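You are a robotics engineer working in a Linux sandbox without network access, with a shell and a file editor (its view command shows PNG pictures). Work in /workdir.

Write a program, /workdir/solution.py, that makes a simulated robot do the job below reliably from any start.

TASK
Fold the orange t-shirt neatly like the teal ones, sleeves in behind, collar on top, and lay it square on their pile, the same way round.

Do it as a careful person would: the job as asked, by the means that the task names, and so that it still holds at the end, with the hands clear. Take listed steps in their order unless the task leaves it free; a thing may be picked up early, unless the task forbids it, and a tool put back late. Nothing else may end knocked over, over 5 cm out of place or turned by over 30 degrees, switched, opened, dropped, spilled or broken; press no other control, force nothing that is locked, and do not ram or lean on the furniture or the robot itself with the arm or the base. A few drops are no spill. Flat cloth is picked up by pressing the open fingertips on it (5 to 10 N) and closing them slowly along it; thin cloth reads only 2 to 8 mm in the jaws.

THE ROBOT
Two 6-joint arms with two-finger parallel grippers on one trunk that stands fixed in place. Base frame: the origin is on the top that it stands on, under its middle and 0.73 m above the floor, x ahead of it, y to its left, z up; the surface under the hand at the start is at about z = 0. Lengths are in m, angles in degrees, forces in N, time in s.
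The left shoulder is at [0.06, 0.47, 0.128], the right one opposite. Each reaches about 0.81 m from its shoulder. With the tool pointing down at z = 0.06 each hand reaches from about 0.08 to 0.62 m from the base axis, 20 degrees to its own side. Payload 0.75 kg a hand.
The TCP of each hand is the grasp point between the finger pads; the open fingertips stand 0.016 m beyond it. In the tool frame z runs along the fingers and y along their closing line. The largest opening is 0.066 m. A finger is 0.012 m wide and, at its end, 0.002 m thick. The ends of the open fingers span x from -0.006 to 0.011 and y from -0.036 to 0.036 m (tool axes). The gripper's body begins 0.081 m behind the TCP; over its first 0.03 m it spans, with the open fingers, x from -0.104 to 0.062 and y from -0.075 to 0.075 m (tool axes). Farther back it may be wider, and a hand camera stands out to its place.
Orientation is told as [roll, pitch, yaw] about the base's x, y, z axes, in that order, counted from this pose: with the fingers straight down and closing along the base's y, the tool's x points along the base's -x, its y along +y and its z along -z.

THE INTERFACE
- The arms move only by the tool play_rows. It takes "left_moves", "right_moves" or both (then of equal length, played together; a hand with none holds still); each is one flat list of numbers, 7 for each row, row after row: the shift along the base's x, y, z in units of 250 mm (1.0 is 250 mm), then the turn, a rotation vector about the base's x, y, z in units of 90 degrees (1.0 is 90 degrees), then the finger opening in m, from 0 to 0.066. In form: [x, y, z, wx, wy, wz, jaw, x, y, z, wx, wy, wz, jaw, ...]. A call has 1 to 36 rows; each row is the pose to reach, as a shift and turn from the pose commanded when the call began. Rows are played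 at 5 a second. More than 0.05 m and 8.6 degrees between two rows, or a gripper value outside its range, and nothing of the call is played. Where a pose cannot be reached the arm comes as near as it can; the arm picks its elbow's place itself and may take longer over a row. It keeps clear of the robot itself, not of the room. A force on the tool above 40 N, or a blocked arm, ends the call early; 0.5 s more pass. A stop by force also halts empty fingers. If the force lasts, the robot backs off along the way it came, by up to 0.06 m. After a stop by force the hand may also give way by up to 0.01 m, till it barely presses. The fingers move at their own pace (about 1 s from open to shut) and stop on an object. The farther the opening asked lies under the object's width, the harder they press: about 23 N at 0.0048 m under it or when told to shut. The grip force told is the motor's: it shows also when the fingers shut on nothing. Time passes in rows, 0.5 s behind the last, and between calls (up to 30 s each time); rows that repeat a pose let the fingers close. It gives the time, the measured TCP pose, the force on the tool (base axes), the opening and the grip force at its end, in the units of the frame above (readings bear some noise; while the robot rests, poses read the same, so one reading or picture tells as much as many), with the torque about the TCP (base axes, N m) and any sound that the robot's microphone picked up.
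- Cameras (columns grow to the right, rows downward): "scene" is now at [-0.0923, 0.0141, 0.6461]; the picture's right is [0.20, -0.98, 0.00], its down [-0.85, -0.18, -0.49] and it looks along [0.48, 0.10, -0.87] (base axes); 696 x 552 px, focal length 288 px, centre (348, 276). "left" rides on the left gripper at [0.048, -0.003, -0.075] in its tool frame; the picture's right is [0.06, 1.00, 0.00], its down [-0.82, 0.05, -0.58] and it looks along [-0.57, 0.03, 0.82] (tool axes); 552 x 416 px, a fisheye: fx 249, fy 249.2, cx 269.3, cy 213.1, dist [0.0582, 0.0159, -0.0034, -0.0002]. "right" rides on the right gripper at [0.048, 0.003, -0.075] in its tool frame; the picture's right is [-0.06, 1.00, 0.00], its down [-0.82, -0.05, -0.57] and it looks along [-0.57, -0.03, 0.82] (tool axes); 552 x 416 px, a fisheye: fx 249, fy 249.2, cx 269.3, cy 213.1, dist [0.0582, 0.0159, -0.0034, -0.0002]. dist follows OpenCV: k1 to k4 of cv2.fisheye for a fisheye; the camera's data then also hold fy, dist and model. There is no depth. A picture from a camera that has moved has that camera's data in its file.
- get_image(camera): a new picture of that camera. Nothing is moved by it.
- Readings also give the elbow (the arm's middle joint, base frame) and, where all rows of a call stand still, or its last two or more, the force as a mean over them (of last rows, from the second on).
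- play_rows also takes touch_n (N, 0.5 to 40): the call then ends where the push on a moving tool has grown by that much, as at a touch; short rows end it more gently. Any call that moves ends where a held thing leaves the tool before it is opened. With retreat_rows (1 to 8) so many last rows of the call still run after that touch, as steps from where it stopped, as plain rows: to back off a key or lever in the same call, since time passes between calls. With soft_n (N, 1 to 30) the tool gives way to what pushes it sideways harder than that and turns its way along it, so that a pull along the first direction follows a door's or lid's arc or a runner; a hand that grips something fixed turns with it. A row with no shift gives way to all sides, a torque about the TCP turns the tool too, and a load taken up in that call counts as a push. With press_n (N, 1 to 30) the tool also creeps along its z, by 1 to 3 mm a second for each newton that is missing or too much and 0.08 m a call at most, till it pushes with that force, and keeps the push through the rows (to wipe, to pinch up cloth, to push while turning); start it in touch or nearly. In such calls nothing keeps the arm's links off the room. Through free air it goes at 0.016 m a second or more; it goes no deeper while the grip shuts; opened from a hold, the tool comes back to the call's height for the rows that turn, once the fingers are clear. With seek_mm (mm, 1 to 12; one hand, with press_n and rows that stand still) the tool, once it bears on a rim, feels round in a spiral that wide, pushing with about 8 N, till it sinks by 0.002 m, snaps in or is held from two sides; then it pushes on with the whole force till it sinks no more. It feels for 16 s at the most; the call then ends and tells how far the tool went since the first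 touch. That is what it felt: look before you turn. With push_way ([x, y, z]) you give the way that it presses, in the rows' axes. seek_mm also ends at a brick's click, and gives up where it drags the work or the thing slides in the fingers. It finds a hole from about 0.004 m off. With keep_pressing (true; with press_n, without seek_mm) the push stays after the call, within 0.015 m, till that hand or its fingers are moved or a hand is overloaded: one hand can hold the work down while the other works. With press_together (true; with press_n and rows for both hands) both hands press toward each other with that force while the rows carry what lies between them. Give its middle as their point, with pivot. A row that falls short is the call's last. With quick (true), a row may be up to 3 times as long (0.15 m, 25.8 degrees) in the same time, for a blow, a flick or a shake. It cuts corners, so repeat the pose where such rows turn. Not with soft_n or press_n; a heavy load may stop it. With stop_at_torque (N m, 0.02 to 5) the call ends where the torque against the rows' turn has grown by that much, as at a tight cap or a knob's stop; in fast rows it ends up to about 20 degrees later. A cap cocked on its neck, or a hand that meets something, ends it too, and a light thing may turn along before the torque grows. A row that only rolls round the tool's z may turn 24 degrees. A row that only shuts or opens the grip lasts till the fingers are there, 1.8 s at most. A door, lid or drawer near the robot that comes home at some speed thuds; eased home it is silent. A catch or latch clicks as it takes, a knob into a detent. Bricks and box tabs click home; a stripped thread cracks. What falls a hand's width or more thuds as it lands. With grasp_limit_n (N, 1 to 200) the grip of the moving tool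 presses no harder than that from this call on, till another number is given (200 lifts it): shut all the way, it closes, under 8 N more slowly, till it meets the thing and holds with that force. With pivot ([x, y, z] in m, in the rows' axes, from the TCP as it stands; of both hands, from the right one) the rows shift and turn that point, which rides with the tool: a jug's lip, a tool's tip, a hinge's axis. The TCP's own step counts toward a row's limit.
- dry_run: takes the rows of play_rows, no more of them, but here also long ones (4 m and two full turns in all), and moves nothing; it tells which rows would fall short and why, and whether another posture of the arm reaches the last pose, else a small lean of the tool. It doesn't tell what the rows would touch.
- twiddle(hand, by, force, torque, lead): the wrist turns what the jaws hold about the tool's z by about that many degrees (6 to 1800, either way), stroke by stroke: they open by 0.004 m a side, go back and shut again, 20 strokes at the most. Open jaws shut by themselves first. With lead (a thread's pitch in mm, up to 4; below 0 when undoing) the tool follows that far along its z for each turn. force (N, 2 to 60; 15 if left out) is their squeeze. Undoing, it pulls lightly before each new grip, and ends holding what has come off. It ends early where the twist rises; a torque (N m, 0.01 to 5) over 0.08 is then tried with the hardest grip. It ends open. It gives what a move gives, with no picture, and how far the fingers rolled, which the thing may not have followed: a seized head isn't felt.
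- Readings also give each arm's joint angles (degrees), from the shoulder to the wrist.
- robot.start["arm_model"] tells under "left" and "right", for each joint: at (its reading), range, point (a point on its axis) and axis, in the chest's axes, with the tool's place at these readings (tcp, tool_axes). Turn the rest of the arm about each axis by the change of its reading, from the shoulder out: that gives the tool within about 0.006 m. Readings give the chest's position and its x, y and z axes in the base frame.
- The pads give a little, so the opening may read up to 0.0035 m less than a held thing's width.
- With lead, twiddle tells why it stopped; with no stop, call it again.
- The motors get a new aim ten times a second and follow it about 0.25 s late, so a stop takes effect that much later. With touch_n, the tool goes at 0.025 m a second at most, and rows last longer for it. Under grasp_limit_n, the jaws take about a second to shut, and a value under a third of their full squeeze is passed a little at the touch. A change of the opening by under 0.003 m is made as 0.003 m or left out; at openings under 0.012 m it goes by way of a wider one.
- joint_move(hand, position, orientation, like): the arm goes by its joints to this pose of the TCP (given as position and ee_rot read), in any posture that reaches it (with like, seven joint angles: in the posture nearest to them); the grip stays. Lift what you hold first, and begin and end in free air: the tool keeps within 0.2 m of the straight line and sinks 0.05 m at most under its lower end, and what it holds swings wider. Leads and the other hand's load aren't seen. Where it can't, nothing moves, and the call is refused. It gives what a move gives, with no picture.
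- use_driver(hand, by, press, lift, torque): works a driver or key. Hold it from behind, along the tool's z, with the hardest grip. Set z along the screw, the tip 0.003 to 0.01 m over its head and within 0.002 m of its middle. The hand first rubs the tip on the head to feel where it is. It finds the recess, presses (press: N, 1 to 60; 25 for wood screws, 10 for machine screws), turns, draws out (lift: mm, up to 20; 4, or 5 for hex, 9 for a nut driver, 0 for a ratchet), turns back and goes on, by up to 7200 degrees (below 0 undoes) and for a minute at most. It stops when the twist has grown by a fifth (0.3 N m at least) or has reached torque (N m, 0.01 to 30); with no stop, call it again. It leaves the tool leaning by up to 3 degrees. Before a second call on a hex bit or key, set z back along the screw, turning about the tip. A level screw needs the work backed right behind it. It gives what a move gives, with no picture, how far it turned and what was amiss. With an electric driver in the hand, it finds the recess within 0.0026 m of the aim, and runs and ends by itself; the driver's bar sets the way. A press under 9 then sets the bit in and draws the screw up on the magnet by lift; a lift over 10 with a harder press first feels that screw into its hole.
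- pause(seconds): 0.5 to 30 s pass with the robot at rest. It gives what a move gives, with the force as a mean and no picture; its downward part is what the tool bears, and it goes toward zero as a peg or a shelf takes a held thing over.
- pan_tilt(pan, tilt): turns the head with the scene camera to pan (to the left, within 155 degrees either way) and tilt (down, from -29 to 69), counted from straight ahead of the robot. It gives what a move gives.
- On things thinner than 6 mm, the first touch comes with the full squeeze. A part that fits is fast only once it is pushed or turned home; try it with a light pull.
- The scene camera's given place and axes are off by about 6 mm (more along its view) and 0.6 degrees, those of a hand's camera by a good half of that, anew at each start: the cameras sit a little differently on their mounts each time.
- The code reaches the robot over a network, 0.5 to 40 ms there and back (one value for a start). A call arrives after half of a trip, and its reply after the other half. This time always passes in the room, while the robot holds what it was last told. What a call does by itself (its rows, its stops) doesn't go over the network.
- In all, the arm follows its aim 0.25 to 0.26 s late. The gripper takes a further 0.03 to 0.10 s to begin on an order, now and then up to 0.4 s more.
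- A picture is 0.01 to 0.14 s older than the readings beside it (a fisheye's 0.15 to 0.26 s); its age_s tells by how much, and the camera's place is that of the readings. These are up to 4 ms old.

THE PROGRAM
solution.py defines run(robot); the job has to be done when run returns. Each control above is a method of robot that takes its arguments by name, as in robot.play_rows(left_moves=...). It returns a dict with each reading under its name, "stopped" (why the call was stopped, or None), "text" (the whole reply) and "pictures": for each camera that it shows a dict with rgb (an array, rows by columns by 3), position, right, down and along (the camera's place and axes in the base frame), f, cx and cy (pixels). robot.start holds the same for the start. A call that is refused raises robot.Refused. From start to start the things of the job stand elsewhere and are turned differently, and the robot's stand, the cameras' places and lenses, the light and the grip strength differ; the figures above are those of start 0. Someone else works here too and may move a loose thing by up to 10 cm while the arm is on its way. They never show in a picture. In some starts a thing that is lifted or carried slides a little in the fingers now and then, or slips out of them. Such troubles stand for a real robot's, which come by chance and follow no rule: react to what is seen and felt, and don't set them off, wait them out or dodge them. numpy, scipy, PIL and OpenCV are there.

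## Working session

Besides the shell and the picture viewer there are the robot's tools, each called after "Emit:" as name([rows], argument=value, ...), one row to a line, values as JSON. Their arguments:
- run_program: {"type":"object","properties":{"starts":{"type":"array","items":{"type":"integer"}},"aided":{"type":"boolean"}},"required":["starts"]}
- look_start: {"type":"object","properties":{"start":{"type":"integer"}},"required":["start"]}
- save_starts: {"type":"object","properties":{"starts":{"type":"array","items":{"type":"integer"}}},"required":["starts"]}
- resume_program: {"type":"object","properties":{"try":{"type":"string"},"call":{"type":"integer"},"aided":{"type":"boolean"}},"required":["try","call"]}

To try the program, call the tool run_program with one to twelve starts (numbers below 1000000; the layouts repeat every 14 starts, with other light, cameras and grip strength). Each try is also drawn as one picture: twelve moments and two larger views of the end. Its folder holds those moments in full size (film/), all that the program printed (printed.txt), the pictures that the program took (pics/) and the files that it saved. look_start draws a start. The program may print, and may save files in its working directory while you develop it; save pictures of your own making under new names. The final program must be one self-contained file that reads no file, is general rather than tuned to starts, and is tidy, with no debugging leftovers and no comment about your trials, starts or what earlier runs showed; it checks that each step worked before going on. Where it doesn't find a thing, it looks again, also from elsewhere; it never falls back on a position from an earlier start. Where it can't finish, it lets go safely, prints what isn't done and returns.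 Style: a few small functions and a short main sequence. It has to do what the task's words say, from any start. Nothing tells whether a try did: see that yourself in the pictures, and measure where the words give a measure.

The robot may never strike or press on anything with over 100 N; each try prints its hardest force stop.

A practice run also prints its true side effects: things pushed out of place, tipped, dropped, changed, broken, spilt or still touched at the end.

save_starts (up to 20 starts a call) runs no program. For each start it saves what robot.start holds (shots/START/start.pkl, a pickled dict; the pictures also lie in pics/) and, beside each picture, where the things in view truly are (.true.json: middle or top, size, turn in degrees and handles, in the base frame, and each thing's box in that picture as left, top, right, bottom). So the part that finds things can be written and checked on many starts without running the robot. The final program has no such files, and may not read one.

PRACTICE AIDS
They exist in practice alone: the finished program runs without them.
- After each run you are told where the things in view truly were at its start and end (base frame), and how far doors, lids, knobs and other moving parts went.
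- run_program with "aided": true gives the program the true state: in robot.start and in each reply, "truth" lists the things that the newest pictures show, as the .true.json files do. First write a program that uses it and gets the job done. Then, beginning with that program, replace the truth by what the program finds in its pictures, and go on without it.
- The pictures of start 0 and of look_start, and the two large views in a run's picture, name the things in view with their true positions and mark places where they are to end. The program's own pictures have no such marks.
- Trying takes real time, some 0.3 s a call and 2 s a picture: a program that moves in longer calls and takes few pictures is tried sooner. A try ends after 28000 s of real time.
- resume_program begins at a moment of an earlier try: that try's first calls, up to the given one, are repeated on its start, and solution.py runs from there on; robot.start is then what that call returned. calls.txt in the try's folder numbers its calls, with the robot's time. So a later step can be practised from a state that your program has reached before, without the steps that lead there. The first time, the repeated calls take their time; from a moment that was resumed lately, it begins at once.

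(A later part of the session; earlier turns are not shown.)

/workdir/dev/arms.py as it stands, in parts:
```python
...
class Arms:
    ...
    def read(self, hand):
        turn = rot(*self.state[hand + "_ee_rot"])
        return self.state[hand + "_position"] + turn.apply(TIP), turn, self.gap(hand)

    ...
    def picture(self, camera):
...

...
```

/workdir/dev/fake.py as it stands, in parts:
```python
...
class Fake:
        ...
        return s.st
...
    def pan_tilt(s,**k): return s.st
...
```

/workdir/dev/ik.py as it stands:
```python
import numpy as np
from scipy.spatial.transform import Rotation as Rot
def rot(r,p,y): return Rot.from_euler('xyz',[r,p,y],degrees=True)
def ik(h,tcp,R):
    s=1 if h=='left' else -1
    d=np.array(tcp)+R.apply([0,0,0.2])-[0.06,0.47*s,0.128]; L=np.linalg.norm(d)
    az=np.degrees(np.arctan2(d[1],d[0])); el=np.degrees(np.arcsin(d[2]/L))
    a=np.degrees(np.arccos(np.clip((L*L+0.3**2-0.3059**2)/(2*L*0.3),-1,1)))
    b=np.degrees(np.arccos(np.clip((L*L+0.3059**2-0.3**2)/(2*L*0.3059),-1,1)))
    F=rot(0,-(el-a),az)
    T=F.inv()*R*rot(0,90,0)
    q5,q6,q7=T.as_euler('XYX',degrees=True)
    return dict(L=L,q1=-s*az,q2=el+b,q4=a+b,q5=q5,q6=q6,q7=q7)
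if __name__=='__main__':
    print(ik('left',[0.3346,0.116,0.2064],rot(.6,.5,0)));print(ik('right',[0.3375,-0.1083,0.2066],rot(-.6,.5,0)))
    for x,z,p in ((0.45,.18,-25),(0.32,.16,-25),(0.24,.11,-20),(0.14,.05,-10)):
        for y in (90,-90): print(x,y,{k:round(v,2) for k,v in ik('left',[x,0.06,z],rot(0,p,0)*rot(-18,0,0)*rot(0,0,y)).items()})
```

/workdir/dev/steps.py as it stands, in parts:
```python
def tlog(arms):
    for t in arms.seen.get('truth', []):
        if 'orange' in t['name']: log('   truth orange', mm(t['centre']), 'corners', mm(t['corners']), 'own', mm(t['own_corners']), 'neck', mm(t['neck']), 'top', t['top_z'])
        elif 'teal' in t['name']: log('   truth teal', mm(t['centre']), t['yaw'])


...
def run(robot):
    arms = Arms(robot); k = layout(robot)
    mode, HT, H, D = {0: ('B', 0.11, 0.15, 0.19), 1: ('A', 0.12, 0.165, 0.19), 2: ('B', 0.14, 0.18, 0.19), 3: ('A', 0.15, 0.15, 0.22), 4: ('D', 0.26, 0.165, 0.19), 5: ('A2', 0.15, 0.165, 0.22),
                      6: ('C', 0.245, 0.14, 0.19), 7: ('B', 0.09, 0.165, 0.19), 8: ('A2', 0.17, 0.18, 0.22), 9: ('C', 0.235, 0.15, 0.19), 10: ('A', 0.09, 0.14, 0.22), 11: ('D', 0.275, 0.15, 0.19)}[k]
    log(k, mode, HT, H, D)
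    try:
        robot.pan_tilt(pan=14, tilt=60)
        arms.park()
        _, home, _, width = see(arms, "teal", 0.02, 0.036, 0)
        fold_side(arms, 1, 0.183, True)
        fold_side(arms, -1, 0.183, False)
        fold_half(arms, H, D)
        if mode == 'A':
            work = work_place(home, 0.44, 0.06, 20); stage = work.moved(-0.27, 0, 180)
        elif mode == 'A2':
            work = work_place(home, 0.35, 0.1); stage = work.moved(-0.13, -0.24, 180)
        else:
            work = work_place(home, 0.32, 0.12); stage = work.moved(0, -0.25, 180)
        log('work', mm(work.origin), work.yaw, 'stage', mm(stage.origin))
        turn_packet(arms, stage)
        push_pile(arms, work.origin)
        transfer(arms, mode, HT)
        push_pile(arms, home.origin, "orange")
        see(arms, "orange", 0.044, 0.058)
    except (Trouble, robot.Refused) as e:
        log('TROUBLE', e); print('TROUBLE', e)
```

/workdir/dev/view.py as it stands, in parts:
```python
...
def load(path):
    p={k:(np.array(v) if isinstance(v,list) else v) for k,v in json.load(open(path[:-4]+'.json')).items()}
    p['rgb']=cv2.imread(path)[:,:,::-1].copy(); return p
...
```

Emit:
run_program(starts=[0,1,2,3,4,5,6,7,8,9,10,11], aided=true)

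```text
start 0: the program crashed; ended at 2 s after 3 calls; force stops 0; side effects: none; picture: runs/010_start0/film.png
truly, at the start (base frame, m): orange t-shirt middle [0.291, 0.0, 0.002], its own corners (two of the hem, then the upper outer ends) [[0.054, 0.159, 0.002], [0.065, -0.174, 0.002], [0.415, -0.248, 0.003], [0.397, 0.256, 0.003]], the middle of its top edge [0.494, 0.007, 0.002], 100% lying open; folded teal t-shirt middle [0.311, 0.426, 0.031], turned 71.0 degrees; folded teal t-shirt middle [0.313, 0.42, 0.01], turned 69.0 degrees
truly, at the end (base frame, m): orange t-shirt middle [0.291, 0.0, 0.002], its own corners (two of the hem, then the upper outer ends) [[0.054, 0.159, 0.002], [0.065, -0.174, 0.002], [0.415, -0.248, 0.003], [0.397, 0.256, 0.003]], the middle of its top edge [0.494, 0.007, 0.002], 100% lying open; folded teal t-shirt middle [0.311, 0.426, 0.031], turned 71.0 degrees; folded teal t-shirt middle [0.313, 0.42, 0.01], turned 69.0 degrees
Traceback (most recent call last):
  File "solution.py", line 482, in run
    _, home, _, width = see(arms, "teal", 0.02, 0.036, 0)
                        ~~~^^^^^^^^^^^^^^^^^^^^^^^^^^^^^^
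  File "solution.py", line 315, in see
    log('see', colour, arms.state['t'], mm(b[0].origin), round(b[0].yaw, 1), mm(b[1:]), 'fill', round(area(points) / b[1] / b[2], 3), 'notch', mm(notch(points, b[0])))
                       ~~~~~~~~~~^^^^^
KeyError: 't'

start 1: the program crashed; ended at 2 s after 3 calls; force stops 0; side effects: none; picture: runs/010_start1/film.png
truly, at the start (base frame, m): orange t-shirt middle [0.291, 0.0, 0.002], its own corners (two of the hem, then the upper outer ends) [[0.054, 0.159, 0.002], [0.065, -0.174, 0.002], [0.415, -0.248, 0.003], [0.397, 0.256, 0.003]], the middle of its top edge [0.494, 0.007, 0.002], 100% lying open; folded teal t-shirt middle [0.305, 0.4, 0.031], turned 111.0 degrees; folded teal t-shirt middle [0.307, 0.396, 0.01], turned 108.0 degrees
truly, at the end (base frame, m): orange t-shirt middle [0.291, 0.0, 0.002], its own corners (two of the hem, then the upper outer ends) [[0.054, 0.159, 0.002], [0.065, -0.174, 0.002], [0.415, -0.248, 0.003], [0.397, 0.256, 0.003]], the middle of its top edge [0.494, 0.007, 0.002], 100% lying open; folded teal t-shirt middle [0.305, 0.4, 0.031], turned 111.0 degrees; folded teal t-shirt middle [0.307, 0.396, 0.01], turned 108.0 degrees
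Traceback (most recent call last):
  File "solution.py", line 482, in run
    _, home, _, width = see(arms, "teal", 0.02, 0.036, 0)
                        ~~~^^^^^^^^^^^^^^^^^^^^^^^^^^^^^^
  File "solution.py", line 315, in see
    log('see', colour, arms.state['t'], mm(b[0].origin), round(b[0].yaw, 1), mm(b[1:]), 'fill', round(area(points) / b[1] / b[2], 3), 'notch', mm(notch(points, b[0])))
                       ~~~~~~~~~~^^^^^
KeyError: 't'

start 2: the program crashed; ended at 3 s after 3 calls; force stops 0; side effects: none; picture: runs/010_start2/film.png
truly, at the start (base frame, m): orange t-shirt middle [0.291, 0.0, 0.002], its own corners (two of the hem, then the upper outer ends) [[0.054, 0.159, 0.002], [0.065, -0.174, 0.002], [0.415, -0.248, 0.003], [0.397, 0.256, 0.003]], the middle of its top edge [0.494, 0.007, 0.002], 100% lying open; folded teal t-shirt middle [0.283, 0.381, 0.031], turned 84.0 degrees; folded teal t-shirt middle [0.285, 0.383, 0.01], turned 81.0 degrees
truly, at the end (base frame, m): orange t-shirt middle [0.291, 0.0, 0.002], its own corners (two of the hem, then the upper outer ends) [[0.054, 0.159, 0.002], [0.065, -0.174, 0.002], [0.415, -0.248, 0.003], [0.397, 0.256, 0.003]], the middle of its top edge [0.494, 0.007, 0.002], 100% lying open; folded teal t-shirt middle [0.283, 0.381, 0.031], turned 84.0 degrees; folded teal t-shirt middle [0.285, 0.383, 0.01], turned 81.0 degrees
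Traceback (most recent call last):
  File "solution.py", line 482, in run
    _, home, _, width = see(arms, "teal", 0.02, 0.036, 0)
                        ~~~^^^^^^^^^^^^^^^^^^^^^^^^^^^^^^
  File "solution.py", line 315, in see
    log('see', colour, arms.state['t'], mm(b[0].origin), round(b[0].yaw, 1), mm(b[1:]), 'fill', round(area(points) / b[1] / b[2], 3), 'notch', mm(notch(points, b[0])))
                       ~~~~~~~~~~^^^^^
KeyError: 't'

start 3: the program crashed; ended at 2 s after 3 calls; force stops 0; side effects: none; picture: runs/010_start3/film.png
truly, at the start (base frame, m): orange t-shirt middle [0.291, 0.0, 0.002], its own corners (two of the hem, then the upper outer ends) [[0.054, 0.159, 0.002], [0.065, -0.174, 0.002], [0.415, -0.248, 0.003], [0.397, 0.256, 0.003]], the middle of its top edge [0.494, 0.007, 0.002], 100% lying open; folded teal t-shirt middle [0.388, 0.432, 0.031], turned 97.0 degrees; folded teal t-shirt middle [0.388, 0.424, 0.01], turned 94.0 degrees
truly, at the end (base frame, m): orange t-shirt middle [0.291, 0.0, 0.002], its own corners (two of the hem, then the upper outer ends) [[0.054, 0.159, 0.002], [0.065, -0.174, 0.002], [0.415, -0.248, 0.003], [0.397, 0.256, 0.003]], the middle of its top edge [0.494, 0.007, 0.002], 100% lying open; folded teal t-shirt middle [0.388, 0.432, 0.031], turned 97.0 degrees; folded teal t-shirt middle [0.388, 0.424, 0.01], turned 94.0 degrees
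Traceback (most recent call last):
  File "solution.py", line 482, in run
    _, home, _, width = see(arms, "teal", 0.02, 0.036, 0)
                        ~~~^^^^^^^^^^^^^^^^^^^^^^^^^^^^^^
  File "solution.py", line 315, in see
    log('see', colour, arms.state['t'], mm(b[0].origin), round(b[0].yaw, 1), mm(b[1:]), 'fill', round(area(points) / b[1] / b[2], 3), 'notch', mm(notch(points, b[0])))
                       ~~~~~~~~~~^^^^^
KeyError: 't'

start 4: the program crashed; ended at 3 s after 3 calls; force stops 0; side effects: none; picture: runs/010_start4/film.png
truly, at the start (base frame, m): orange t-shirt middle [0.291, -0.1, 0.002], its own corners (two of the hem, then the upper outer ends) [[0.054, 0.059, 0.002], [0.065, -0.274, 0.002], [0.415, -0.348, 0.003], [0.397, 0.156, 0.003]], the middle of its top edge [0.494, -0.093, 0.002], 100% lying open; folded teal t-shirt middle [0.268, 0.3, 0.031], turned 113.0 degrees; folded teal t-shirt middle [0.271, 0.298, 0.01], turned 110.0 degrees
truly, at the end (base frame, m): orange t-shirt middle [0.291, -0.1, 0.002], its own corners (two of the hem, then the upper outer ends) [[0.054, 0.059, 0.002], [0.065, -0.274, 0.002], [0.415, -0.348, 0.003], [0.397, 0.156, 0.003]], the middle of its top edge [0.494, -0.093, 0.002], 100% lying open; folded teal t-shirt middle [0.268, 0.3, 0.031], turned 113.0 degrees; folded teal t-shirt middle [0.271, 0.298, 0.01], turned 110.0 degrees; clothes peg middle [0.39, 0.56, 0.005], turned 110.0 degrees; clothes peg middle [0.31, 0.58, 0.005], turned 55.0 degrees; clothes peg middle [0.22, 0.56, 0.005], turned 165.0 degrees
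Traceback (most recent call last):
  File "solution.py", line 482, in run
    _, home, _, width = see(arms, "teal", 0.02, 0.036, 0)
                        ~~~^^^^^^^^^^^^^^^^^^^^^^^^^^^^^^
  File "solution.py", line 315, in see
    log('see', colour, arms.state['t'], mm(b[0].origin), round(b[0].yaw, 1), mm(b[1:]), 'fill', round(area(points) / b[1] / b[2], 3), 'notch', mm(notch(points, b[0])))
                       ~~~~~~~~~~^^^^^
KeyError: 't'

start 5: the program crashed; ended at 2 s after 3 calls; force stops 0; side effects: none; picture: runs/010_start5/film.png
truly, at the start (base frame, m): orange t-shirt middle [0.291, 0.0, 0.002], its own corners (two of the hem, then the upper outer ends) [[0.054, 0.159, 0.002], [0.065, -0.174, 0.002], [0.415, -0.248, 0.003], [0.397, 0.256, 0.003]], the middle of its top edge [0.494, 0.007, 0.002], 100% lying open; folded teal t-shirt middle [0.33, 0.392, 0.031], turned 101.0 degrees; folded teal t-shirt middle [0.331, 0.382, 0.01], turned 99.0 degrees
truly, at the end (base frame, m): orange t-shirt middle [0.291, 0.0, 0.002], its own corners (two of the hem, then the upper outer ends) [[0.054, 0.159, 0.002], [0.065, -0.174, 0.002], [0.415, -0.248, 0.003], [0.397, 0.256, 0.003]], the middle of its top edge [0.494, 0.007, 0.002], 100% lying open; folded teal t-shirt middle [0.33, 0.392, 0.031], turned 101.0 degrees; folded teal t-shirt middle [0.331, 0.382, 0.01], turned 99.0 degrees
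Traceback (most recent call last):
  File "solution.py", line 482, in run
    _, home, _, width = see(arms, "teal", 0.02, 0.036, 0)
                        ~~~^^^^^^^^^^^^^^^^^^^^^^^^^^^^^^
  File "solution.py", line 315, in see
    log('see', colour, arms.state['t'], mm(b[0].origin), round(b[0].yaw, 1), mm(b[1:]), 'fill', round(area(points) / b[1] / b[2], 3), 'notch', mm(notch(points, b[0])))
                       ~~~~~~~~~~^^^^^
KeyError: 't'

start 6: the program crashed; ended at 2 s after 3 calls; force stops 0; side effects: none; picture: runs/010_start6/film.png
truly, at the start (base frame, m): orange t-shirt middle [0.291, 0.0, 0.002], its own corners (two of the hem, then the upper outer ends) [[0.054, 0.159, 0.002], [0.065, -0.174, 0.002], [0.415, -0.248, 0.003], [0.397, 0.256, 0.003]], the middle of its top edge [0.494, 0.007, 0.002], 100% lying open; folded teal t-shirt middle [0.298, 0.426, 0.031], turned 104.0 degrees; folded teal t-shirt middle [0.299, 0.417, 0.01], turned 101.0 degrees
truly, at the end (base frame, m): orange t-shirt middle [0.291, 0.0, 0.002], its own corners (two of the hem, then the upper outer ends) [[0.054, 0.159, 0.002], [0.065, -0.174, 0.002], [0.415, -0.248, 0.003], [0.397, 0.256, 0.003]], the middle of its top edge [0.494, 0.007, 0.002], 100% lying open; folded teal t-shirt middle [0.298, 0.426, 0.031], turned 104.0 degrees; folded teal t-shirt middle [0.299, 0.417, 0.01], turned 101.0 degrees
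Traceback (most recent call last):
  File "solution.py", line 482, in run
    _, home, _, width = see(arms, "teal", 0.02, 0.036, 0)
                        ~~~^^^^^^^^^^^^^^^^^^^^^^^^^^^^^^
  File "solution.py", line 315, in see
    log('see', colour, arms.state['t'], mm(b[0].origin), round(b[0].yaw, 1), mm(b[1:]), 'fill', round(area(points) / b[1] / b[2], 3), 'notch', mm(notch(points, b[0])))
                       ~~~~~~~~~~^^^^^
KeyError: 't'

start 7: the program crashed; ended at 3 s after 3 calls; force stops 0; side effects: none; picture: runs/010_start7/film.png
truly, at the start (base frame, m): orange t-shirt middle [0.291, 0.0, 0.002], its own corners (two of the hem, then the upper outer ends) [[0.054, 0.159, 0.002], [0.065, -0.174, 0.002], [0.415, -0.248, 0.003], [0.397, 0.256, 0.003]], the middle of its top edge [0.494, 0.007, 0.002], 100% lying open; folded teal t-shirt middle [0.286, 0.418, 0.031], turned 90.0 degrees; folded teal t-shirt middle [0.287, 0.416, 0.01], turned 88.0 degrees
truly, at the end (base frame, m): orange t-shirt middle [0.291, 0.0, 0.002], its own corners (two of the hem, then the upper outer ends) [[0.054, 0.159, 0.002], [0.065, -0.174, 0.002], [0.415, -0.248, 0.003], [0.397, 0.256, 0.003]], the middle of its top edge [0.494, 0.007, 0.002], 100% lying open; folded teal t-shirt middle [0.286, 0.418, 0.031], turned 90.0 degrees; folded teal t-shirt middle [0.287, 0.416, 0.01], turned 88.0 degrees
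Traceback (most recent call last):
  File "solution.py", line 482, in run
    _, home, _, width = see(arms, "teal", 0.02, 0.036, 0)
                        ~~~^^^^^^^^^^^^^^^^^^^^^^^^^^^^^^
  File "solution.py", line 315, in see
    log('see', colour, arms.state['t'], mm(b[0].origin), round(b[0].yaw, 1), mm(b[1:]), 'fill', round(area(points) / b[1] / b[2], 3), 'notch', mm(notch(points, b[0])))
                       ~~~~~~~~~~^^^^^
KeyError: 't'

start 8: the program crashed; ended at 2 s after 3 calls; force stops 0; side effects: none; picture: runs/010_start8/film.png
truly, at the start (base frame, m): orange t-shirt middle [0.291, 0.0, 0.002], its own corners (two of the hem, then the upper outer ends) [[0.054, 0.159, 0.002], [0.065, -0.174, 0.002], [0.415, -0.248, 0.003], [0.397, 0.256, 0.003]], the middle of its top edge [0.494, 0.007, 0.002], 100% lying open; folded teal t-shirt middle [0.354, 0.435, 0.031], turned 86.0 degrees; folded teal t-shirt middle [0.355, 0.435, 0.01], turned 84.0 degrees
truly, at the end (base frame, m): orange t-shirt middle [0.291, 0.0, 0.002], its own corners (two of the hem, then the upper outer ends) [[0.054, 0.159, 0.002], [0.065, -0.174, 0.002], [0.415, -0.248, 0.003], [0.397, 0.256, 0.003]], the middle of its top edge [0.494, 0.007, 0.002], 100% lying open; folded teal t-shirt middle [0.354, 0.435, 0.031], turned 86.0 degrees; folded teal t-shirt middle [0.355, 0.435, 0.01], turned 84.0 degrees
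Traceback (most recent call last):
  File "solution.py", line 482, in run
    _, home, _, width = see(arms, "teal", 0.02, 0.036, 0)
                        ~~~^^^^^^^^^^^^^^^^^^^^^^^^^^^^^^
  File "solution.py", line 315, in see
    log('see', colour, arms.state['t'], mm(b[0].origin), round(b[0].yaw, 1), mm(b[1:]), 'fill', round(area(points) / b[1] / b[2], 3), 'notch', mm(notch(points, b[0])))
                       ~~~~~~~~~~^^^^^
KeyError: 't'

start 9: the program crashed; ended at 2 s after 3 calls; force stops 0; side effects: none; picture: runs/010_start9/film.png
truly, at the start (base frame, m): orange t-shirt middle [0.291, 0.0, 0.002], its own corners (two of the hem, then the upper outer ends) [[0.054, 0.159, 0.002], [0.065, -0.174, 0.002], [0.415, -0.248, 0.003], [0.397, 0.256, 0.003]], the middle of its top edge [0.494, 0.007, 0.002], 100% lying open; folded teal t-shirt middle [0.312, 0.388, 0.031], turned 84.0 degrees; folded teal t-shirt middle [0.314, 0.391, 0.01], turned 81.0 degrees
truly, at the end (base frame, m): orange t-shirt middle [0.291, 0.0, 0.002], its own corners (two of the hem, then the upper outer ends) [[0.054, 0.159, 0.002], [0.065, -0.174, 0.002], [0.415, -0.248, 0.003], [0.397, 0.256, 0.003]], the middle of its top edge [0.494, 0.007, 0.002], 100% lying open; folded teal t-shirt middle [0.312, 0.388, 0.031], turned 84.0 degrees; folded teal t-shirt middle [0.314, 0.391, 0.01], turned 81.0 degrees
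Traceback (most recent call last):
  File "solution.py", line 482, in run
    _, home, _, width = see(arms, "teal", 0.02, 0.036, 0)
                        ~~~^^^^^^^^^^^^^^^^^^^^^^^^^^^^^^
  File "solution.py", line 315, in see
    log('see', colour, arms.state['t'], mm(b[0].origin), round(b[0].yaw, 1), mm(b[1:]), 'fill', round(area(points) / b[1] / b[2], 3), 'notch', mm(notch(points, b[0])))
                       ~~~~~~~~~~^^^^^
KeyError: 't'

start 10: the program crashed; ended at 2 s after 3 calls; force stops 0; side effects: none; picture: runs/010_start10/film.png
truly, at the start (base frame, m): orange t-shirt middle [0.291, 0.0, 0.002], its own corners (two of the hem, then the upper outer ends) [[0.054, 0.159, 0.002], [0.065, -0.174, 0.002], [0.415, -0.248, 0.003], [0.397, 0.256, 0.003]], the middle of its top edge [0.494, 0.007, 0.002], 100% lying open; folded teal t-shirt middle [0.342, 0.417, 0.031], turned 98.0 degrees; folded teal t-shirt middle [0.342, 0.409, 0.01], turned 95.0 degrees
truly, at the end (base frame, m): orange t-shirt middle [0.291, 0.0, 0.002], its own corners (two of the hem, then the upper outer ends) [[0.054, 0.159, 0.002], [0.065, -0.174, 0.002], [0.415, -0.248, 0.003], [0.397, 0.256, 0.003]], the middle of its top edge [0.494, 0.007, 0.002], 100% lying open; folded teal t-shirt middle [0.342, 0.417, 0.031], turned 98.0 degrees; folded teal t-shirt middle [0.342, 0.409, 0.01], turned 95.0 degrees
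Traceback (most recent call last):
  File "solution.py", line 482, in run
    _, home, _, width = see(arms, "teal", 0.02, 0.036, 0)
                        ~~~^^^^^^^^^^^^^^^^^^^^^^^^^^^^^^
  File "solution.py", line 315, in see
    log('see', colour, arms.state['t'], mm(b[0].origin), round(b[0].yaw, 1), mm(b[1:]), 'fill', round(area(points) / b[1] / b[2], 3), 'notch', mm(notch(points, b[0])))
                       ~~~~~~~~~~^^^^^
KeyError: 't'

start 11: the program crashed; ended at 2 s after 3 calls; force stops 0; side effects: none; picture: runs/010_start11/film.png
truly, at the start (base frame, m): orange t-shirt middle [0.291, 0.0, 0.002], its own corners (two of the hem, then the upper outer ends) [[0.054, 0.159, 0.002], [0.065, -0.174, 0.002], [0.415, -0.248, 0.003], [0.397, 0.256, 0.003]], the middle of its top edge [0.494, 0.007, 0.002], 100% lying open; folded teal t-shirt middle [0.365, 0.432, 0.031], turned 73.0 degrees; folded teal t-shirt middle [0.366, 0.427, 0.01], turned 70.0 degrees
truly, at the end (base frame, m): orange t-shirt middle [0.291, 0.0, 0.002], its own corners (two of the hem, then the upper outer ends) [[0.054, 0.159, 0.002], [0.065, -0.174, 0.002], [0.415, -0.248, 0.003], [0.397, 0.256, 0.003]], the middle of its top edge [0.494, 0.007, 0.002], 100% lying open; folded teal t-shirt middle [0.365, 0.432, 0.031], turned 73.0 degrees; folded teal t-shirt middle [0.366, 0.427, 0.01], turned 70.0 degrees
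Traceback (most recent call last):
  File "solution.py", line 482, in run
    _, home, _, width = see(arms, "teal", 0.02, 0.036, 0)
                        ~~~^^^^^^^^^^^^^^^^^^^^^^^^^^^^^^
  File "solution.py", line 315, in see
    log('see', colour, arms.state['t'], mm(b[0].origin), round(b[0].yaw, 1), mm(b[1:]), 'fill', round(area(points) / b[1] / b[2], 3), 'notch', mm(notch(points, b[0])))
                       ~~~~~~~~~~^^^^^
KeyError: 't'
```

```bash
cd /workdir; python3 - <<'E'
import pickle
s=pickle.load(open('shots/0/start.pkl','rb'))
print({k:type(v) for k,v in s['pictures']['left'].items()}, type(s['left_position']))
s=open('dev/arms.py').read()
s=s.replace('''        self.state = self.robot.get_image(camera=camera)
        return self.state["pictures"][camera]''','''        self.seen = self.robot.get_image(camera=camera)
        return self.seen["pictures"][camera]''')
open('dev/arms.py','w').write(s)
s=open('dev/steps.py').read()
s=s.replace("arms.state.get('truth', [])","arms.seen.get('truth', [])")
s=s.replace("arms.state = robot.pan_tilt(pan=14, tilt=60)","robot.pan_tilt(pan=14, tilt=60)")
open('dev/steps.py','w').write(s)
s=open('dev/fake.py').read()
s=s.replace("def get_image(s,camera): return s.st","def get_image(s,camera): return dict(pictures=s.start['pictures'])")
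open('dev/fake.py','w').write(s)
E
cat dev/see.py dev/arms.py dev/steps.py > solution.py; python3 dev/fake.py 0 2>&1 | tail -3
sed -i 's/^        fold_side(arms, -1, 0.183, False)/        see(arms, "orange", 0.002, 0.007, 0); return/' solution.py
```

```text
{'position': <class 'numpy.ndarray'>, 'right': <class 'numpy.ndarray'>, 'down': <class 'numpy.ndarray'>, 'along': <class 'numpy.ndarray'>, 'f': <class 'float'>, 'cx': <class 'float'>, 'cy': <class 'float'>, 'fy': <class 'float'>, 'dist': <class 'numpy.ndarray'>, 'model': <class 'str'>, 'age_s': <class 'float'>, 'rgb': <class 'numpy.ndarray'>} <class 'list'>
work [282, 120] 8.0 stage [317, -128]
0 B 0.11 0.15 0.19
0 103.09999999999998
```

Emit:
run_program(starts=[4], aided=true)

```text
start 4: the program ran to its end; ended at 22 s after 14 calls; force stops 0; side effects: none; picture: runs/011_start4/film.png
truly, at the start (base frame, m): orange t-shirt middle [0.291, -0.1, 0.002], its own corners (two of the hem, then the upper outer ends) [[0.054, 0.059, 0.002], [0.065, -0.274, 0.002], [0.415, -0.348, 0.003], [0.397, 0.156, 0.003]], the middle of its top edge [0.494, -0.093, 0.002], 100% lying open; folded teal t-shirt middle [0.268, 0.3, 0.031], turned 113.0 degrees; folded teal t-shirt middle [0.271, 0.298, 0.01], turned 110.0 degrees
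truly, at the end (base frame, m): orange t-shirt middle [0.288, 0.004, 0.005], its own corners (two of the hem, then the upper outer ends) [[0.058, 0.046, 0.002], [0.062, -0.139, 0.002], [0.412, -0.213, 0.002], [0.415, 0.004, 0.001]], the middle of its top edge [0.487, 0.043, 0.002], 78% lying open; folded teal t-shirt middle [0.268, 0.3, 0.031], turned 113.0 degrees; folded teal t-shirt middle [0.271, 0.298, 0.01], turned 110.0 degrees; clothes peg middle [0.39, 0.56, 0.005], turned 110.0 degrees; clothes peg middle [0.31, 0.58, 0.005], turned 55.0 degrees; clothes peg middle [0.22, 0.56, 0.005], turned 165.0 degrees
```

```bash
cd /workdir; cat $(ls -d runs/*_start4 | tail -1)/log.txt
```

```text
4 D 0.26 0.165 0.19
see teal 3.0 [279, 310] 23.3 [218, 184] fill 0.924 notch 0
   truth orange [291, -100, 2] corners [[397, 156, 3], [54, 59, 2], [65, -274, 2], [415, -348, 3]] own [[54, 59, 2], [65, -274, 2], [415, -348, 3], [397, 156, 3]] neck [494, -93, 2] top 0.008
   truth teal [268, 300, 31] 113.0
   truth teal [271, 298, 10] 110.0
see orange 3.0 [296, -95] 2.4 [456, 339] fill 1.065 notch 11
   truth orange [291, -100, 2] corners [[397, 156, 3], [54, 59, 2], [65, -274, 2], [415, -348, 3]] own [[54, 59, 2], [65, -274, 2], [415, -348, 3], [397, 156, 3]] neck [494, -93, 2] top 0.008
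   truth teal [268, 300, 31] 113.0
   truth teal [271, 298, 10] 110.0
  align left [12.   8.   1.2] [-1.2  0.1 -0.1] [0.5 0.8] 166
  align right [14.7  6.8  0.4] [-5.1 -4.2  3.5] [1.1 3.4] 200
press t=8.3 l tip=[444, -5, 8] aim=[443, -4, -9] rot=[-0.8, -36.6, 1.4] F=[1.4, -4.8, 14.3] gap=0.0475 gf=0.6
press t=8.3 r tip=[100, -15, 6] aim=[100, -17, -9] rot=[1.2, 14.0, 2.2] F=[1.8, 2.2, 22.3] gap=0.0469 gf=2.3
press t=9.0 l tip=[444, -5, 8] aim=[443, -4, -6] rot=[-0.8, -36.6, 1.4] F=[1.5, -6.1, 12.2] gap=0.0473 gf=0.1
press t=9.0 r tip=[100, -15, 6] aim=[100, -17, -4] rot=[1.1, 14.0, 2.2] F=[1.4, 1.5, 17.2] gap=0.0467 gf=1.6
shut t=11.4 l tip=[444, -4, 8] aim=[443, -4, 1] rot=[-0.7, -36.2, 2.1] F=[-0.4, 2.6, 6.1] gap=0.0036 gf=29.4
shut t=11.4 r tip=[99, -17, 6] aim=[100, -17, 4] rot=[0.5, 14.1, 2.1] F=[0.5, -0.2, 5.8] gap=0.0049 gf=3.5
down t=16.5 l tip=[437, 113, 12] aim=[442, 114, 15] rot=[0.5, -34.8, 1.2] F=[3.2, -6.5, 1.3] gap=0.0036 gf=28.6
down t=16.5 r tip=[92, 97, 13] aim=[91, 101, 15] rot=[-0.5, 14.3, 1.9] F=[-0.7, -12.4, 1.3] gap=0.003 gf=32.0
see orange 22.1 [292, 2] 2.8 [452, 260] fill 1.025 notch -12
   truth orange [288, 4, 5] corners [[457, 138, 16], [56, 107, 13], [62, -139, 2], [412, -213, 2]] own [[58, 46, 2], [62, -139, 2], [412, -213, 2], [415, 4, 1]] neck [487, 43, 2] top 0.027
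   truth teal [268, 300, 31] 113.0
   truth teal [271, 298, 10] 110.0
```

```bash
cd /workdir && cat dev/see.py && cat dev/arms.py
```

```text
import cv2
import numpy as np
from scipy.optimize import least_squares
from scipy.spatial import cKDTree
from scipy.spatial.transform import Rotation as Rot

CELL = 0.002
AREA = (-0.12, 0.62, -0.55, 0.72)
PILE_TOP = 0.042


class Trouble(Exception):
    """A step of the job could not be done."""


def rot(roll, pitch, yaw):
    return Rot.from_euler("xyz", [roll, pitch, yaw], degrees=True)


def wrap(angle):
    return (angle + 180) % 360 - 180


class Frame:
    """A place and a heading on the table; u runs along the heading, v to its left."""

    def __init__(self, origin, yaw):
        self.origin, self.yaw = np.array(origin, float), yaw
        self.axes = rot(0, 0, yaw).as_matrix()[:2, :2]

    def point(self, u, v, z=0.0):
        return np.r_[self.origin + self.axes @ [u, v], z]

    def local(self, points):
        return (np.asarray(points)[..., :2] - self.origin) @ self.axes

    def moved(self, u, v, turn=0.0):
        return Frame(self.point(u, v)[:2], wrap(self.yaw + turn))


def colour_mask(pic, colour):
    """Pixels that are clearly more orange, or more teal, than the grey surroundings."""
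    rgb = cv2.GaussianBlur(pic["rgb"].astype("f4"), (0, 0), 0.8)
    r, g, b = np.moveaxis(rgb, -1, 0)
    score = (r - b) / (r + 25) if colour == "orange" else (g - r) / (g + 12)
    grey = (rgb.min(-1) > 0.65 * rgb.max(-1)) & (g > 70) & (g < 240)
    cast = max(0.0, np.median(score[grey])) if grey.any() else 0.0
    mask = score > 0.17 + cast
    return mask & (r > g - 5) if colour == "orange" else mask & (b > r) & (g > 0.75 * b)


def biggest_contour(mask):
    mask = cv2.morphologyEx(mask.astype("u1"), cv2.MORPH_OPEN, np.ones((3, 3)))
    contours, _ = cv2.findContours(mask, cv2.RETR_EXTERNAL, cv2.CHAIN_APPROX_NONE)
    return max(contours, key=cv2.contourArea)[:, 0] if contours else np.zeros((0, 2), int)


def top_view(pic, image, z):
    """Resamples a scene picture onto the level plane at height z."""
    x, y = np.mgrid[AREA[0]:AREA[1]:CELL, AREA[2]:AREA[3]:CELL]
    d = np.stack([x, y, np.full_like(x, z)], -1) - pic["position"]
    depth = np.maximum(d @ pic["along"], 0.01)
    u = pic["cx"] + pic["f"] * (d @ pic["right"]) / depth
    v = pic["cy"] + pic["f"] * (d @ pic["down"]) / depth
    return cv2.remap(image.astype("f4"), u.astype("f4"), v.astype("f4"), cv2.INTER_LINEAR)


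def outline(pic, colour, low, high):
    """Outline, seen from above, of the coloured thing that fills the heights low to high."""
    mask = colour_mask(pic, colour)
    both = np.minimum(top_view(pic, mask, low), top_view(pic, mask, high)) > 0.5
    return biggest_contour(both)[:, ::-1] * CELL + [AREA[0], AREA[2]]


def area(points):
    return cv2.contourArea(points.astype("f4")) if len(points) > 2 else 0.0


def edge_heading(points, near):
    """Heading of the straight edges of an outline, the one of the four nearest to `near`."""
    d = np.roll(points, 12, 0) - np.roll(points, -12, 0)
    angle = np.degrees(np.arctan2(d[:, 1], d[:, 0]))
    best = np.degrees(np.angle(np.exp(4j * np.radians(angle)).sum())) / 4
    for width in (15, 8, 8, 5):
        off = (angle - best + 45) % 90 - 45
        best += np.average(off, weights=np.exp(-(off / width) ** 2))
    return wrap(near + (best - near + 45) % 90 - 45)


def sides(uv, u0, u1):
    """The right and the left edge of an outline between two stations along its length."""
    rows = [uv[np.abs(uv[:, 0] - u) < 2 * CELL, 1] for u in np.linspace(u0, u1, 9)]
    return np.median([(r.min(), r.max()) for r in rows if len(r)], 0)


def box(points, near):
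    """Middle, heading, length and width of a roughly rectangular outline."""
    frame = Frame(points.mean(0), edge_heading(points, near))
    uv = frame.local(points)
    u0, u1 = np.percentile(uv[:, 0], [1, 99])
    v0, v1 = sides(uv, 0.8 * u0 + 0.2 * u1, 0.2 * u0 + 0.8 * u1)
    return frame.moved((u0 + u1) / 2, (v0 + v1) / 2), u1 - u0, v1 - v0


def notch(points, frame):
    """Depth of the neck's hollow in the middle of the outline's front end."""
    uv = frame.local(points)
    middle = uv[np.abs(uv[:, 1]) < 0.015, 0]
    tips = [uv[np.abs(uv[:, 1] - v) < 0.02, 0] for v in (-0.055, 0.055)]
    if not all(map(len, (middle, *tips))):
        return 0.0
    return (tips[0].max() + tips[1].max()) / 2 - middle.max()


def folded(points):
    """Like box, heading to the collar end."""
    frame, length, width = box(points, 0)
    turns = (0, 180) if length > width else (90, 270)
    return max((box(points, frame.yaw + t) for t in turns), key=lambda b: notch(points, b[0]))


def edge_rays(pic, colour):
    """Sight lines of a hand camera to the thing's edge, where no finger hides it."""
    mask = colour_mask(pic, colour)
    light = cv2.GaussianBlur(pic["rgb"].max(-1), (0, 0), 1)
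    dark = np.pad((light < 0.45 * np.percentile(light[mask], 70))[2:-2, 2:-2], 2, constant_values=True)
    solid = cv2.morphologyEx((mask & ~dark).astype("u1"), cv2.MORPH_OPEN, np.ones((5, 5)))
    contours, _ = cv2.findContours(solid, cv2.RETR_EXTERNAL, cv2.CHAIN_APPROX_NONE)
    parts = [c[::3, 0] for c in contours if cv2.contourArea(c) > 1500]
    if not parts:
        return np.zeros((0, 3))
    col, row = np.vstack(parts).T
    free = cv2.dilate(dark.astype("u1"), np.ones((13, 13)))[row, col] == 0
    x, y = (col[free] - pic["cx"]) / pic["f"], (row[free] - pic["cy"]) / pic["fy"]
    radius = angle = np.hypot(x, y) + 1e-9
    for _ in range(8):
        angle = radius / np.polyval([*pic["dist"][::-1], 1], angle ** 2)
    local = np.c_[x / radius * np.sin(angle), y / radius * np.sin(angle), np.cos(angle)]
    rays = local @ np.array([pic["right"], pic["down"], pic["along"]])
    return rays[rays[:, 2] < -0.25]


def hand_error(pic, tip, colour, points, z):
    """How far the fingertips lie from their reading, found by matching the hand's view to an outline."""
    rays, tree = edge_rays(pic, colour), cKDTree(points)
    if len(rays) < 30:
        return None

    def misses(q):
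        turn = Rot.from_rotvec(q[3:])
        eye, d = tip + q[:3] + turn.apply(pic["position"] - tip), turn.apply(rays)
        ground = eye + d * ((z - eye[2]) / np.minimum(d[:, 2:], -0.01))
        return tree.query(ground[:, :2])[0] * -rays[:, 2]

    def cost(q, scale):
        fit = np.sqrt(np.log1p((misses(q) / scale) ** 2) * 40 / len(rays))
        return np.r_[fit, q[:2] / 0.012, q[2] / 0.005, q[3:] / 0.05]

    q = np.zeros(6)
    for scale in (0.02, 0.006, 0.002):
        q = least_squares(cost, q, x_scale=[0.01] * 3 + [0.05] * 3, args=(scale,), max_nfev=25).x
    return q, np.percentile(misses(q), [50, 75]), len(rays)


HANDS = ("left", "right")
SIDE = {"left": 1, "right": -1}
TIP = np.array([0, 0, -0.016])
LOG = open('log.txt', 'w')
def log(*a): print(*a, file=LOG, flush=True)
def mm(x): return np.round(np.array(x) * 1e3).astype(int).tolist()


class Slip(Trouble):
    """The cloth left a hand."""


def reachable(hand, tip, turn):
    """The given turn of the hand, leaned outward as little as the arm's length needs."""
    shoulder = np.array([0.06, 0.47 * SIDE[hand], 0.128])
    axis = np.cross([0, 0, -1.0], tip - shoulder)
    for lean in np.radians(np.arange(0, 70, 0.5)):
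        leaned = Rot.from_rotvec(axis / np.linalg.norm(axis) * lean) * turn
        d = tip + leaned.apply([0, 0, 0.216]) - shoulder
        span = np.linalg.norm(d)
        rise = np.arcsin(d[2] / span) - np.arccos(min(span / 0.606, 1))
        forearm = np.r_[d[:2] / np.hypot(*d[:2]) * np.cos(rise), np.sin(rise)]
        if span < 0.594 and forearm @ leaned.apply([0, 0, -1]) > np.cos(np.radians(120)):
            return leaned
    raise Trouble(f"the {hand} hand cannot reach {np.round(tip, 2)}")


class Arms:
    """Moves the hands through poses (fingertip place, turn, opening) given in the scene camera's map."""

    def __init__(self, robot):
        self.robot, self.state = robot, robot.start
        self.error = {h: np.zeros(3) for h in HANDS}
        self.aim = {h: self.read(h) for h in HANDS}

    def read(self, hand):
        turn = rot(*self.state[hand + "_ee_rot"])
        return self.state[hand + "_position"] + turn.apply(TIP), turn, self.gap(hand)

    def gap(self, hand):
        return self.state[hand + "_finger_gap"]

    def picture(self, camera):
        self.seen = self.robot.get_image(camera=camera)
        return self.seen["pictures"][camera]

    def show(s, tag, hs=HANDS):
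        r = s.state
        for h in hs:
            log(f"{tag} t={r['t']} {h[0]} tip={mm(s.read(h)[0])} aim={mm(s.aim[h][0])} rot={r[h+'_ee_rot']} F={r[h+'_ft_force']} gap={r[h+'_finger_gap']} gf={r[h+'_grasp_force']}")

    def rows(self, hand, path):
        tip, turn, _ = self.aim[hand]
        tcp = tip - turn.apply(TIP)
        return [float(x) for p, r, jaw in path for x in
                (*(p - r.apply(TIP) - tcp) / 0.25, *(r * turn.inv()).as_rotvec() / (np.pi / 2), min(jaw, 0.066))]

    def play(self, paths):
        """Plays the paths row by row; returns why they were cut short, or None."""
        for i in range(0, len(next(iter(paths.values()))), 36):
            part = {h: path[i:i + 36] for h, path in paths.items()}
            self.state = self.robot.play_rows(**{h + "_moves": self.rows(h, p) for h, p in part.items()})
            text = self.state["text"]
            cut = self.state["stopped"] or ("out of reach" if "out of reach" in text else None)
            ex = [l for l in text.split('\n') if not l.startswith(('left_','right_','chest','head','t:')) and 'joints allow' not in l]
            if ex or cut: log('   !!', self.state['t'], cut, ex)
            for h, p in part.items():
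                self.aim[h] = (*self.read(h)[:2], p[-1][2]) if cut else p[-1]
            if cut:
                return cut
        return None

    def paths(self, poses, step, spin):
        paths, last = {h: [] for h in poses[0]}, {h: self.aim[h] for h in poses[0]}
        for pose in poses:
            goal = {h: (p - self.error[h], reachable(h, p - self.error[h], r), jaw) for h, (p, r, jaw) in pose.items()}
            turns = {h: (goal[h][1] * last[h][1].inv()).as_rotvec() for h in goal}
            count = max(max(np.linalg.norm(goal[h][0] - last[h][0]) / step,
                            np.degrees(np.linalg.norm(turns[h])) / spin) for h in goal)
            for t in np.linspace(0, 1, int(count) + 2)[1:]:
                for h in goal:
                    (p0, r0, j0), (p1, _, j1) = last[h], goal[h]
                    paths[h].append((p0 + t * (p1 - p0), Rot.from_rotvec(t * turns[h]) * r0, j0 + t * (j1 - j0)))
            last = goal
        return paths

    def go(self, *poses, step=0.047, spin=8.3):
        """Moves through the poses, each a dict by hand."""
        cut = self.play(self.paths(poses, step, spin))
        if cut:
            raise Trouble(cut)

    def align(self, hand, colour, points, z):
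        """Measures with the hand's camera how far the hand is from where the readings place it."""
        pic = self.picture(hand)
        found = hand_error(pic, self.read(hand)[0], colour, points, z)
        if found: log('  align', hand, np.round(found[0][:3]*1e3,1), np.round(np.degrees(found[0][3:]),1), np.round(found[1]*1e3,1), found[2])
        good = found is not None and found[1][0] < 0.003 and np.hypot(*found[0][:2]) < 0.04
        if good:
            self.error[hand][:2] = found[0][:2]
        else: log('  ALIGN FAILED')
        return good

    def press(self, pose, force):
        """Sets the open fingertips down and corrects the depth till they bear with about that force."""
        self.go(lifted(pose, 0.022), pose, step=0.016)
        for _ in range(2):
            self.show('press', pose)
            excess = {h: self.state[h + "_ft_force"][2] - force for h in pose}
            if all(-3.5 < e < 7 for e in excess.values()):
                break
            pose = {h: (p + [0, 0, np.clip(excess[h] / 900, -0.007, 0.005)], r, j) for h, (p, r, j) in pose.items()}
            self.go(pose)
        return pose

    def shut(self, hands):
        """Closes the fingers slowly along the cloth and eases the pressure as they meet."""
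        openings = np.arange(self.aim[hands[0]][2] - 0.007, 0.0135, -0.007)
        plan = [(-0.0012 * (1 - i % 2), jaw) for i, jaw in enumerate(openings)] + [(0.0015 * i, 0) for i in range(1, 6)]
        return self.play({h: [(self.aim[h][0] + [0, 0, dz], self.aim[h][1], jaw) for dz, jaw in plan] for h in hands})

    def pinch(self, pose, thickness):
        """Pinches the cloth with each hand, again where the jaws hold less than that thickness."""
        for _ in range(3):
            pose = self.press(pose, 12)
            cut = self.shut(list(pose))
            self.show('shut', pose)
            pose = {h: (p - [0, 0, 0.002], r, j) for h, (p, r, j) in pose.items() if cut or self.gap(h) < thickness}
            if not pose:
                return
        if cut or min(map(self.gap, pose)) < 0.0015:
            raise Trouble("the fingers did not get hold of the cloth")

    def park(self, *via):
        self.go(*via, {h: (np.array([0.38, 0.25 * SIDE[h], 0.21]), rot(0, 0, 0), 0.05) for h in (via[0] if via else HANDS)})


def lifted(pose, dz, jaw=None):
    return {h: (p + [0, 0, dz], r, j if jaw is None else jaw) for h, (p, r, j) in pose.items()}
```

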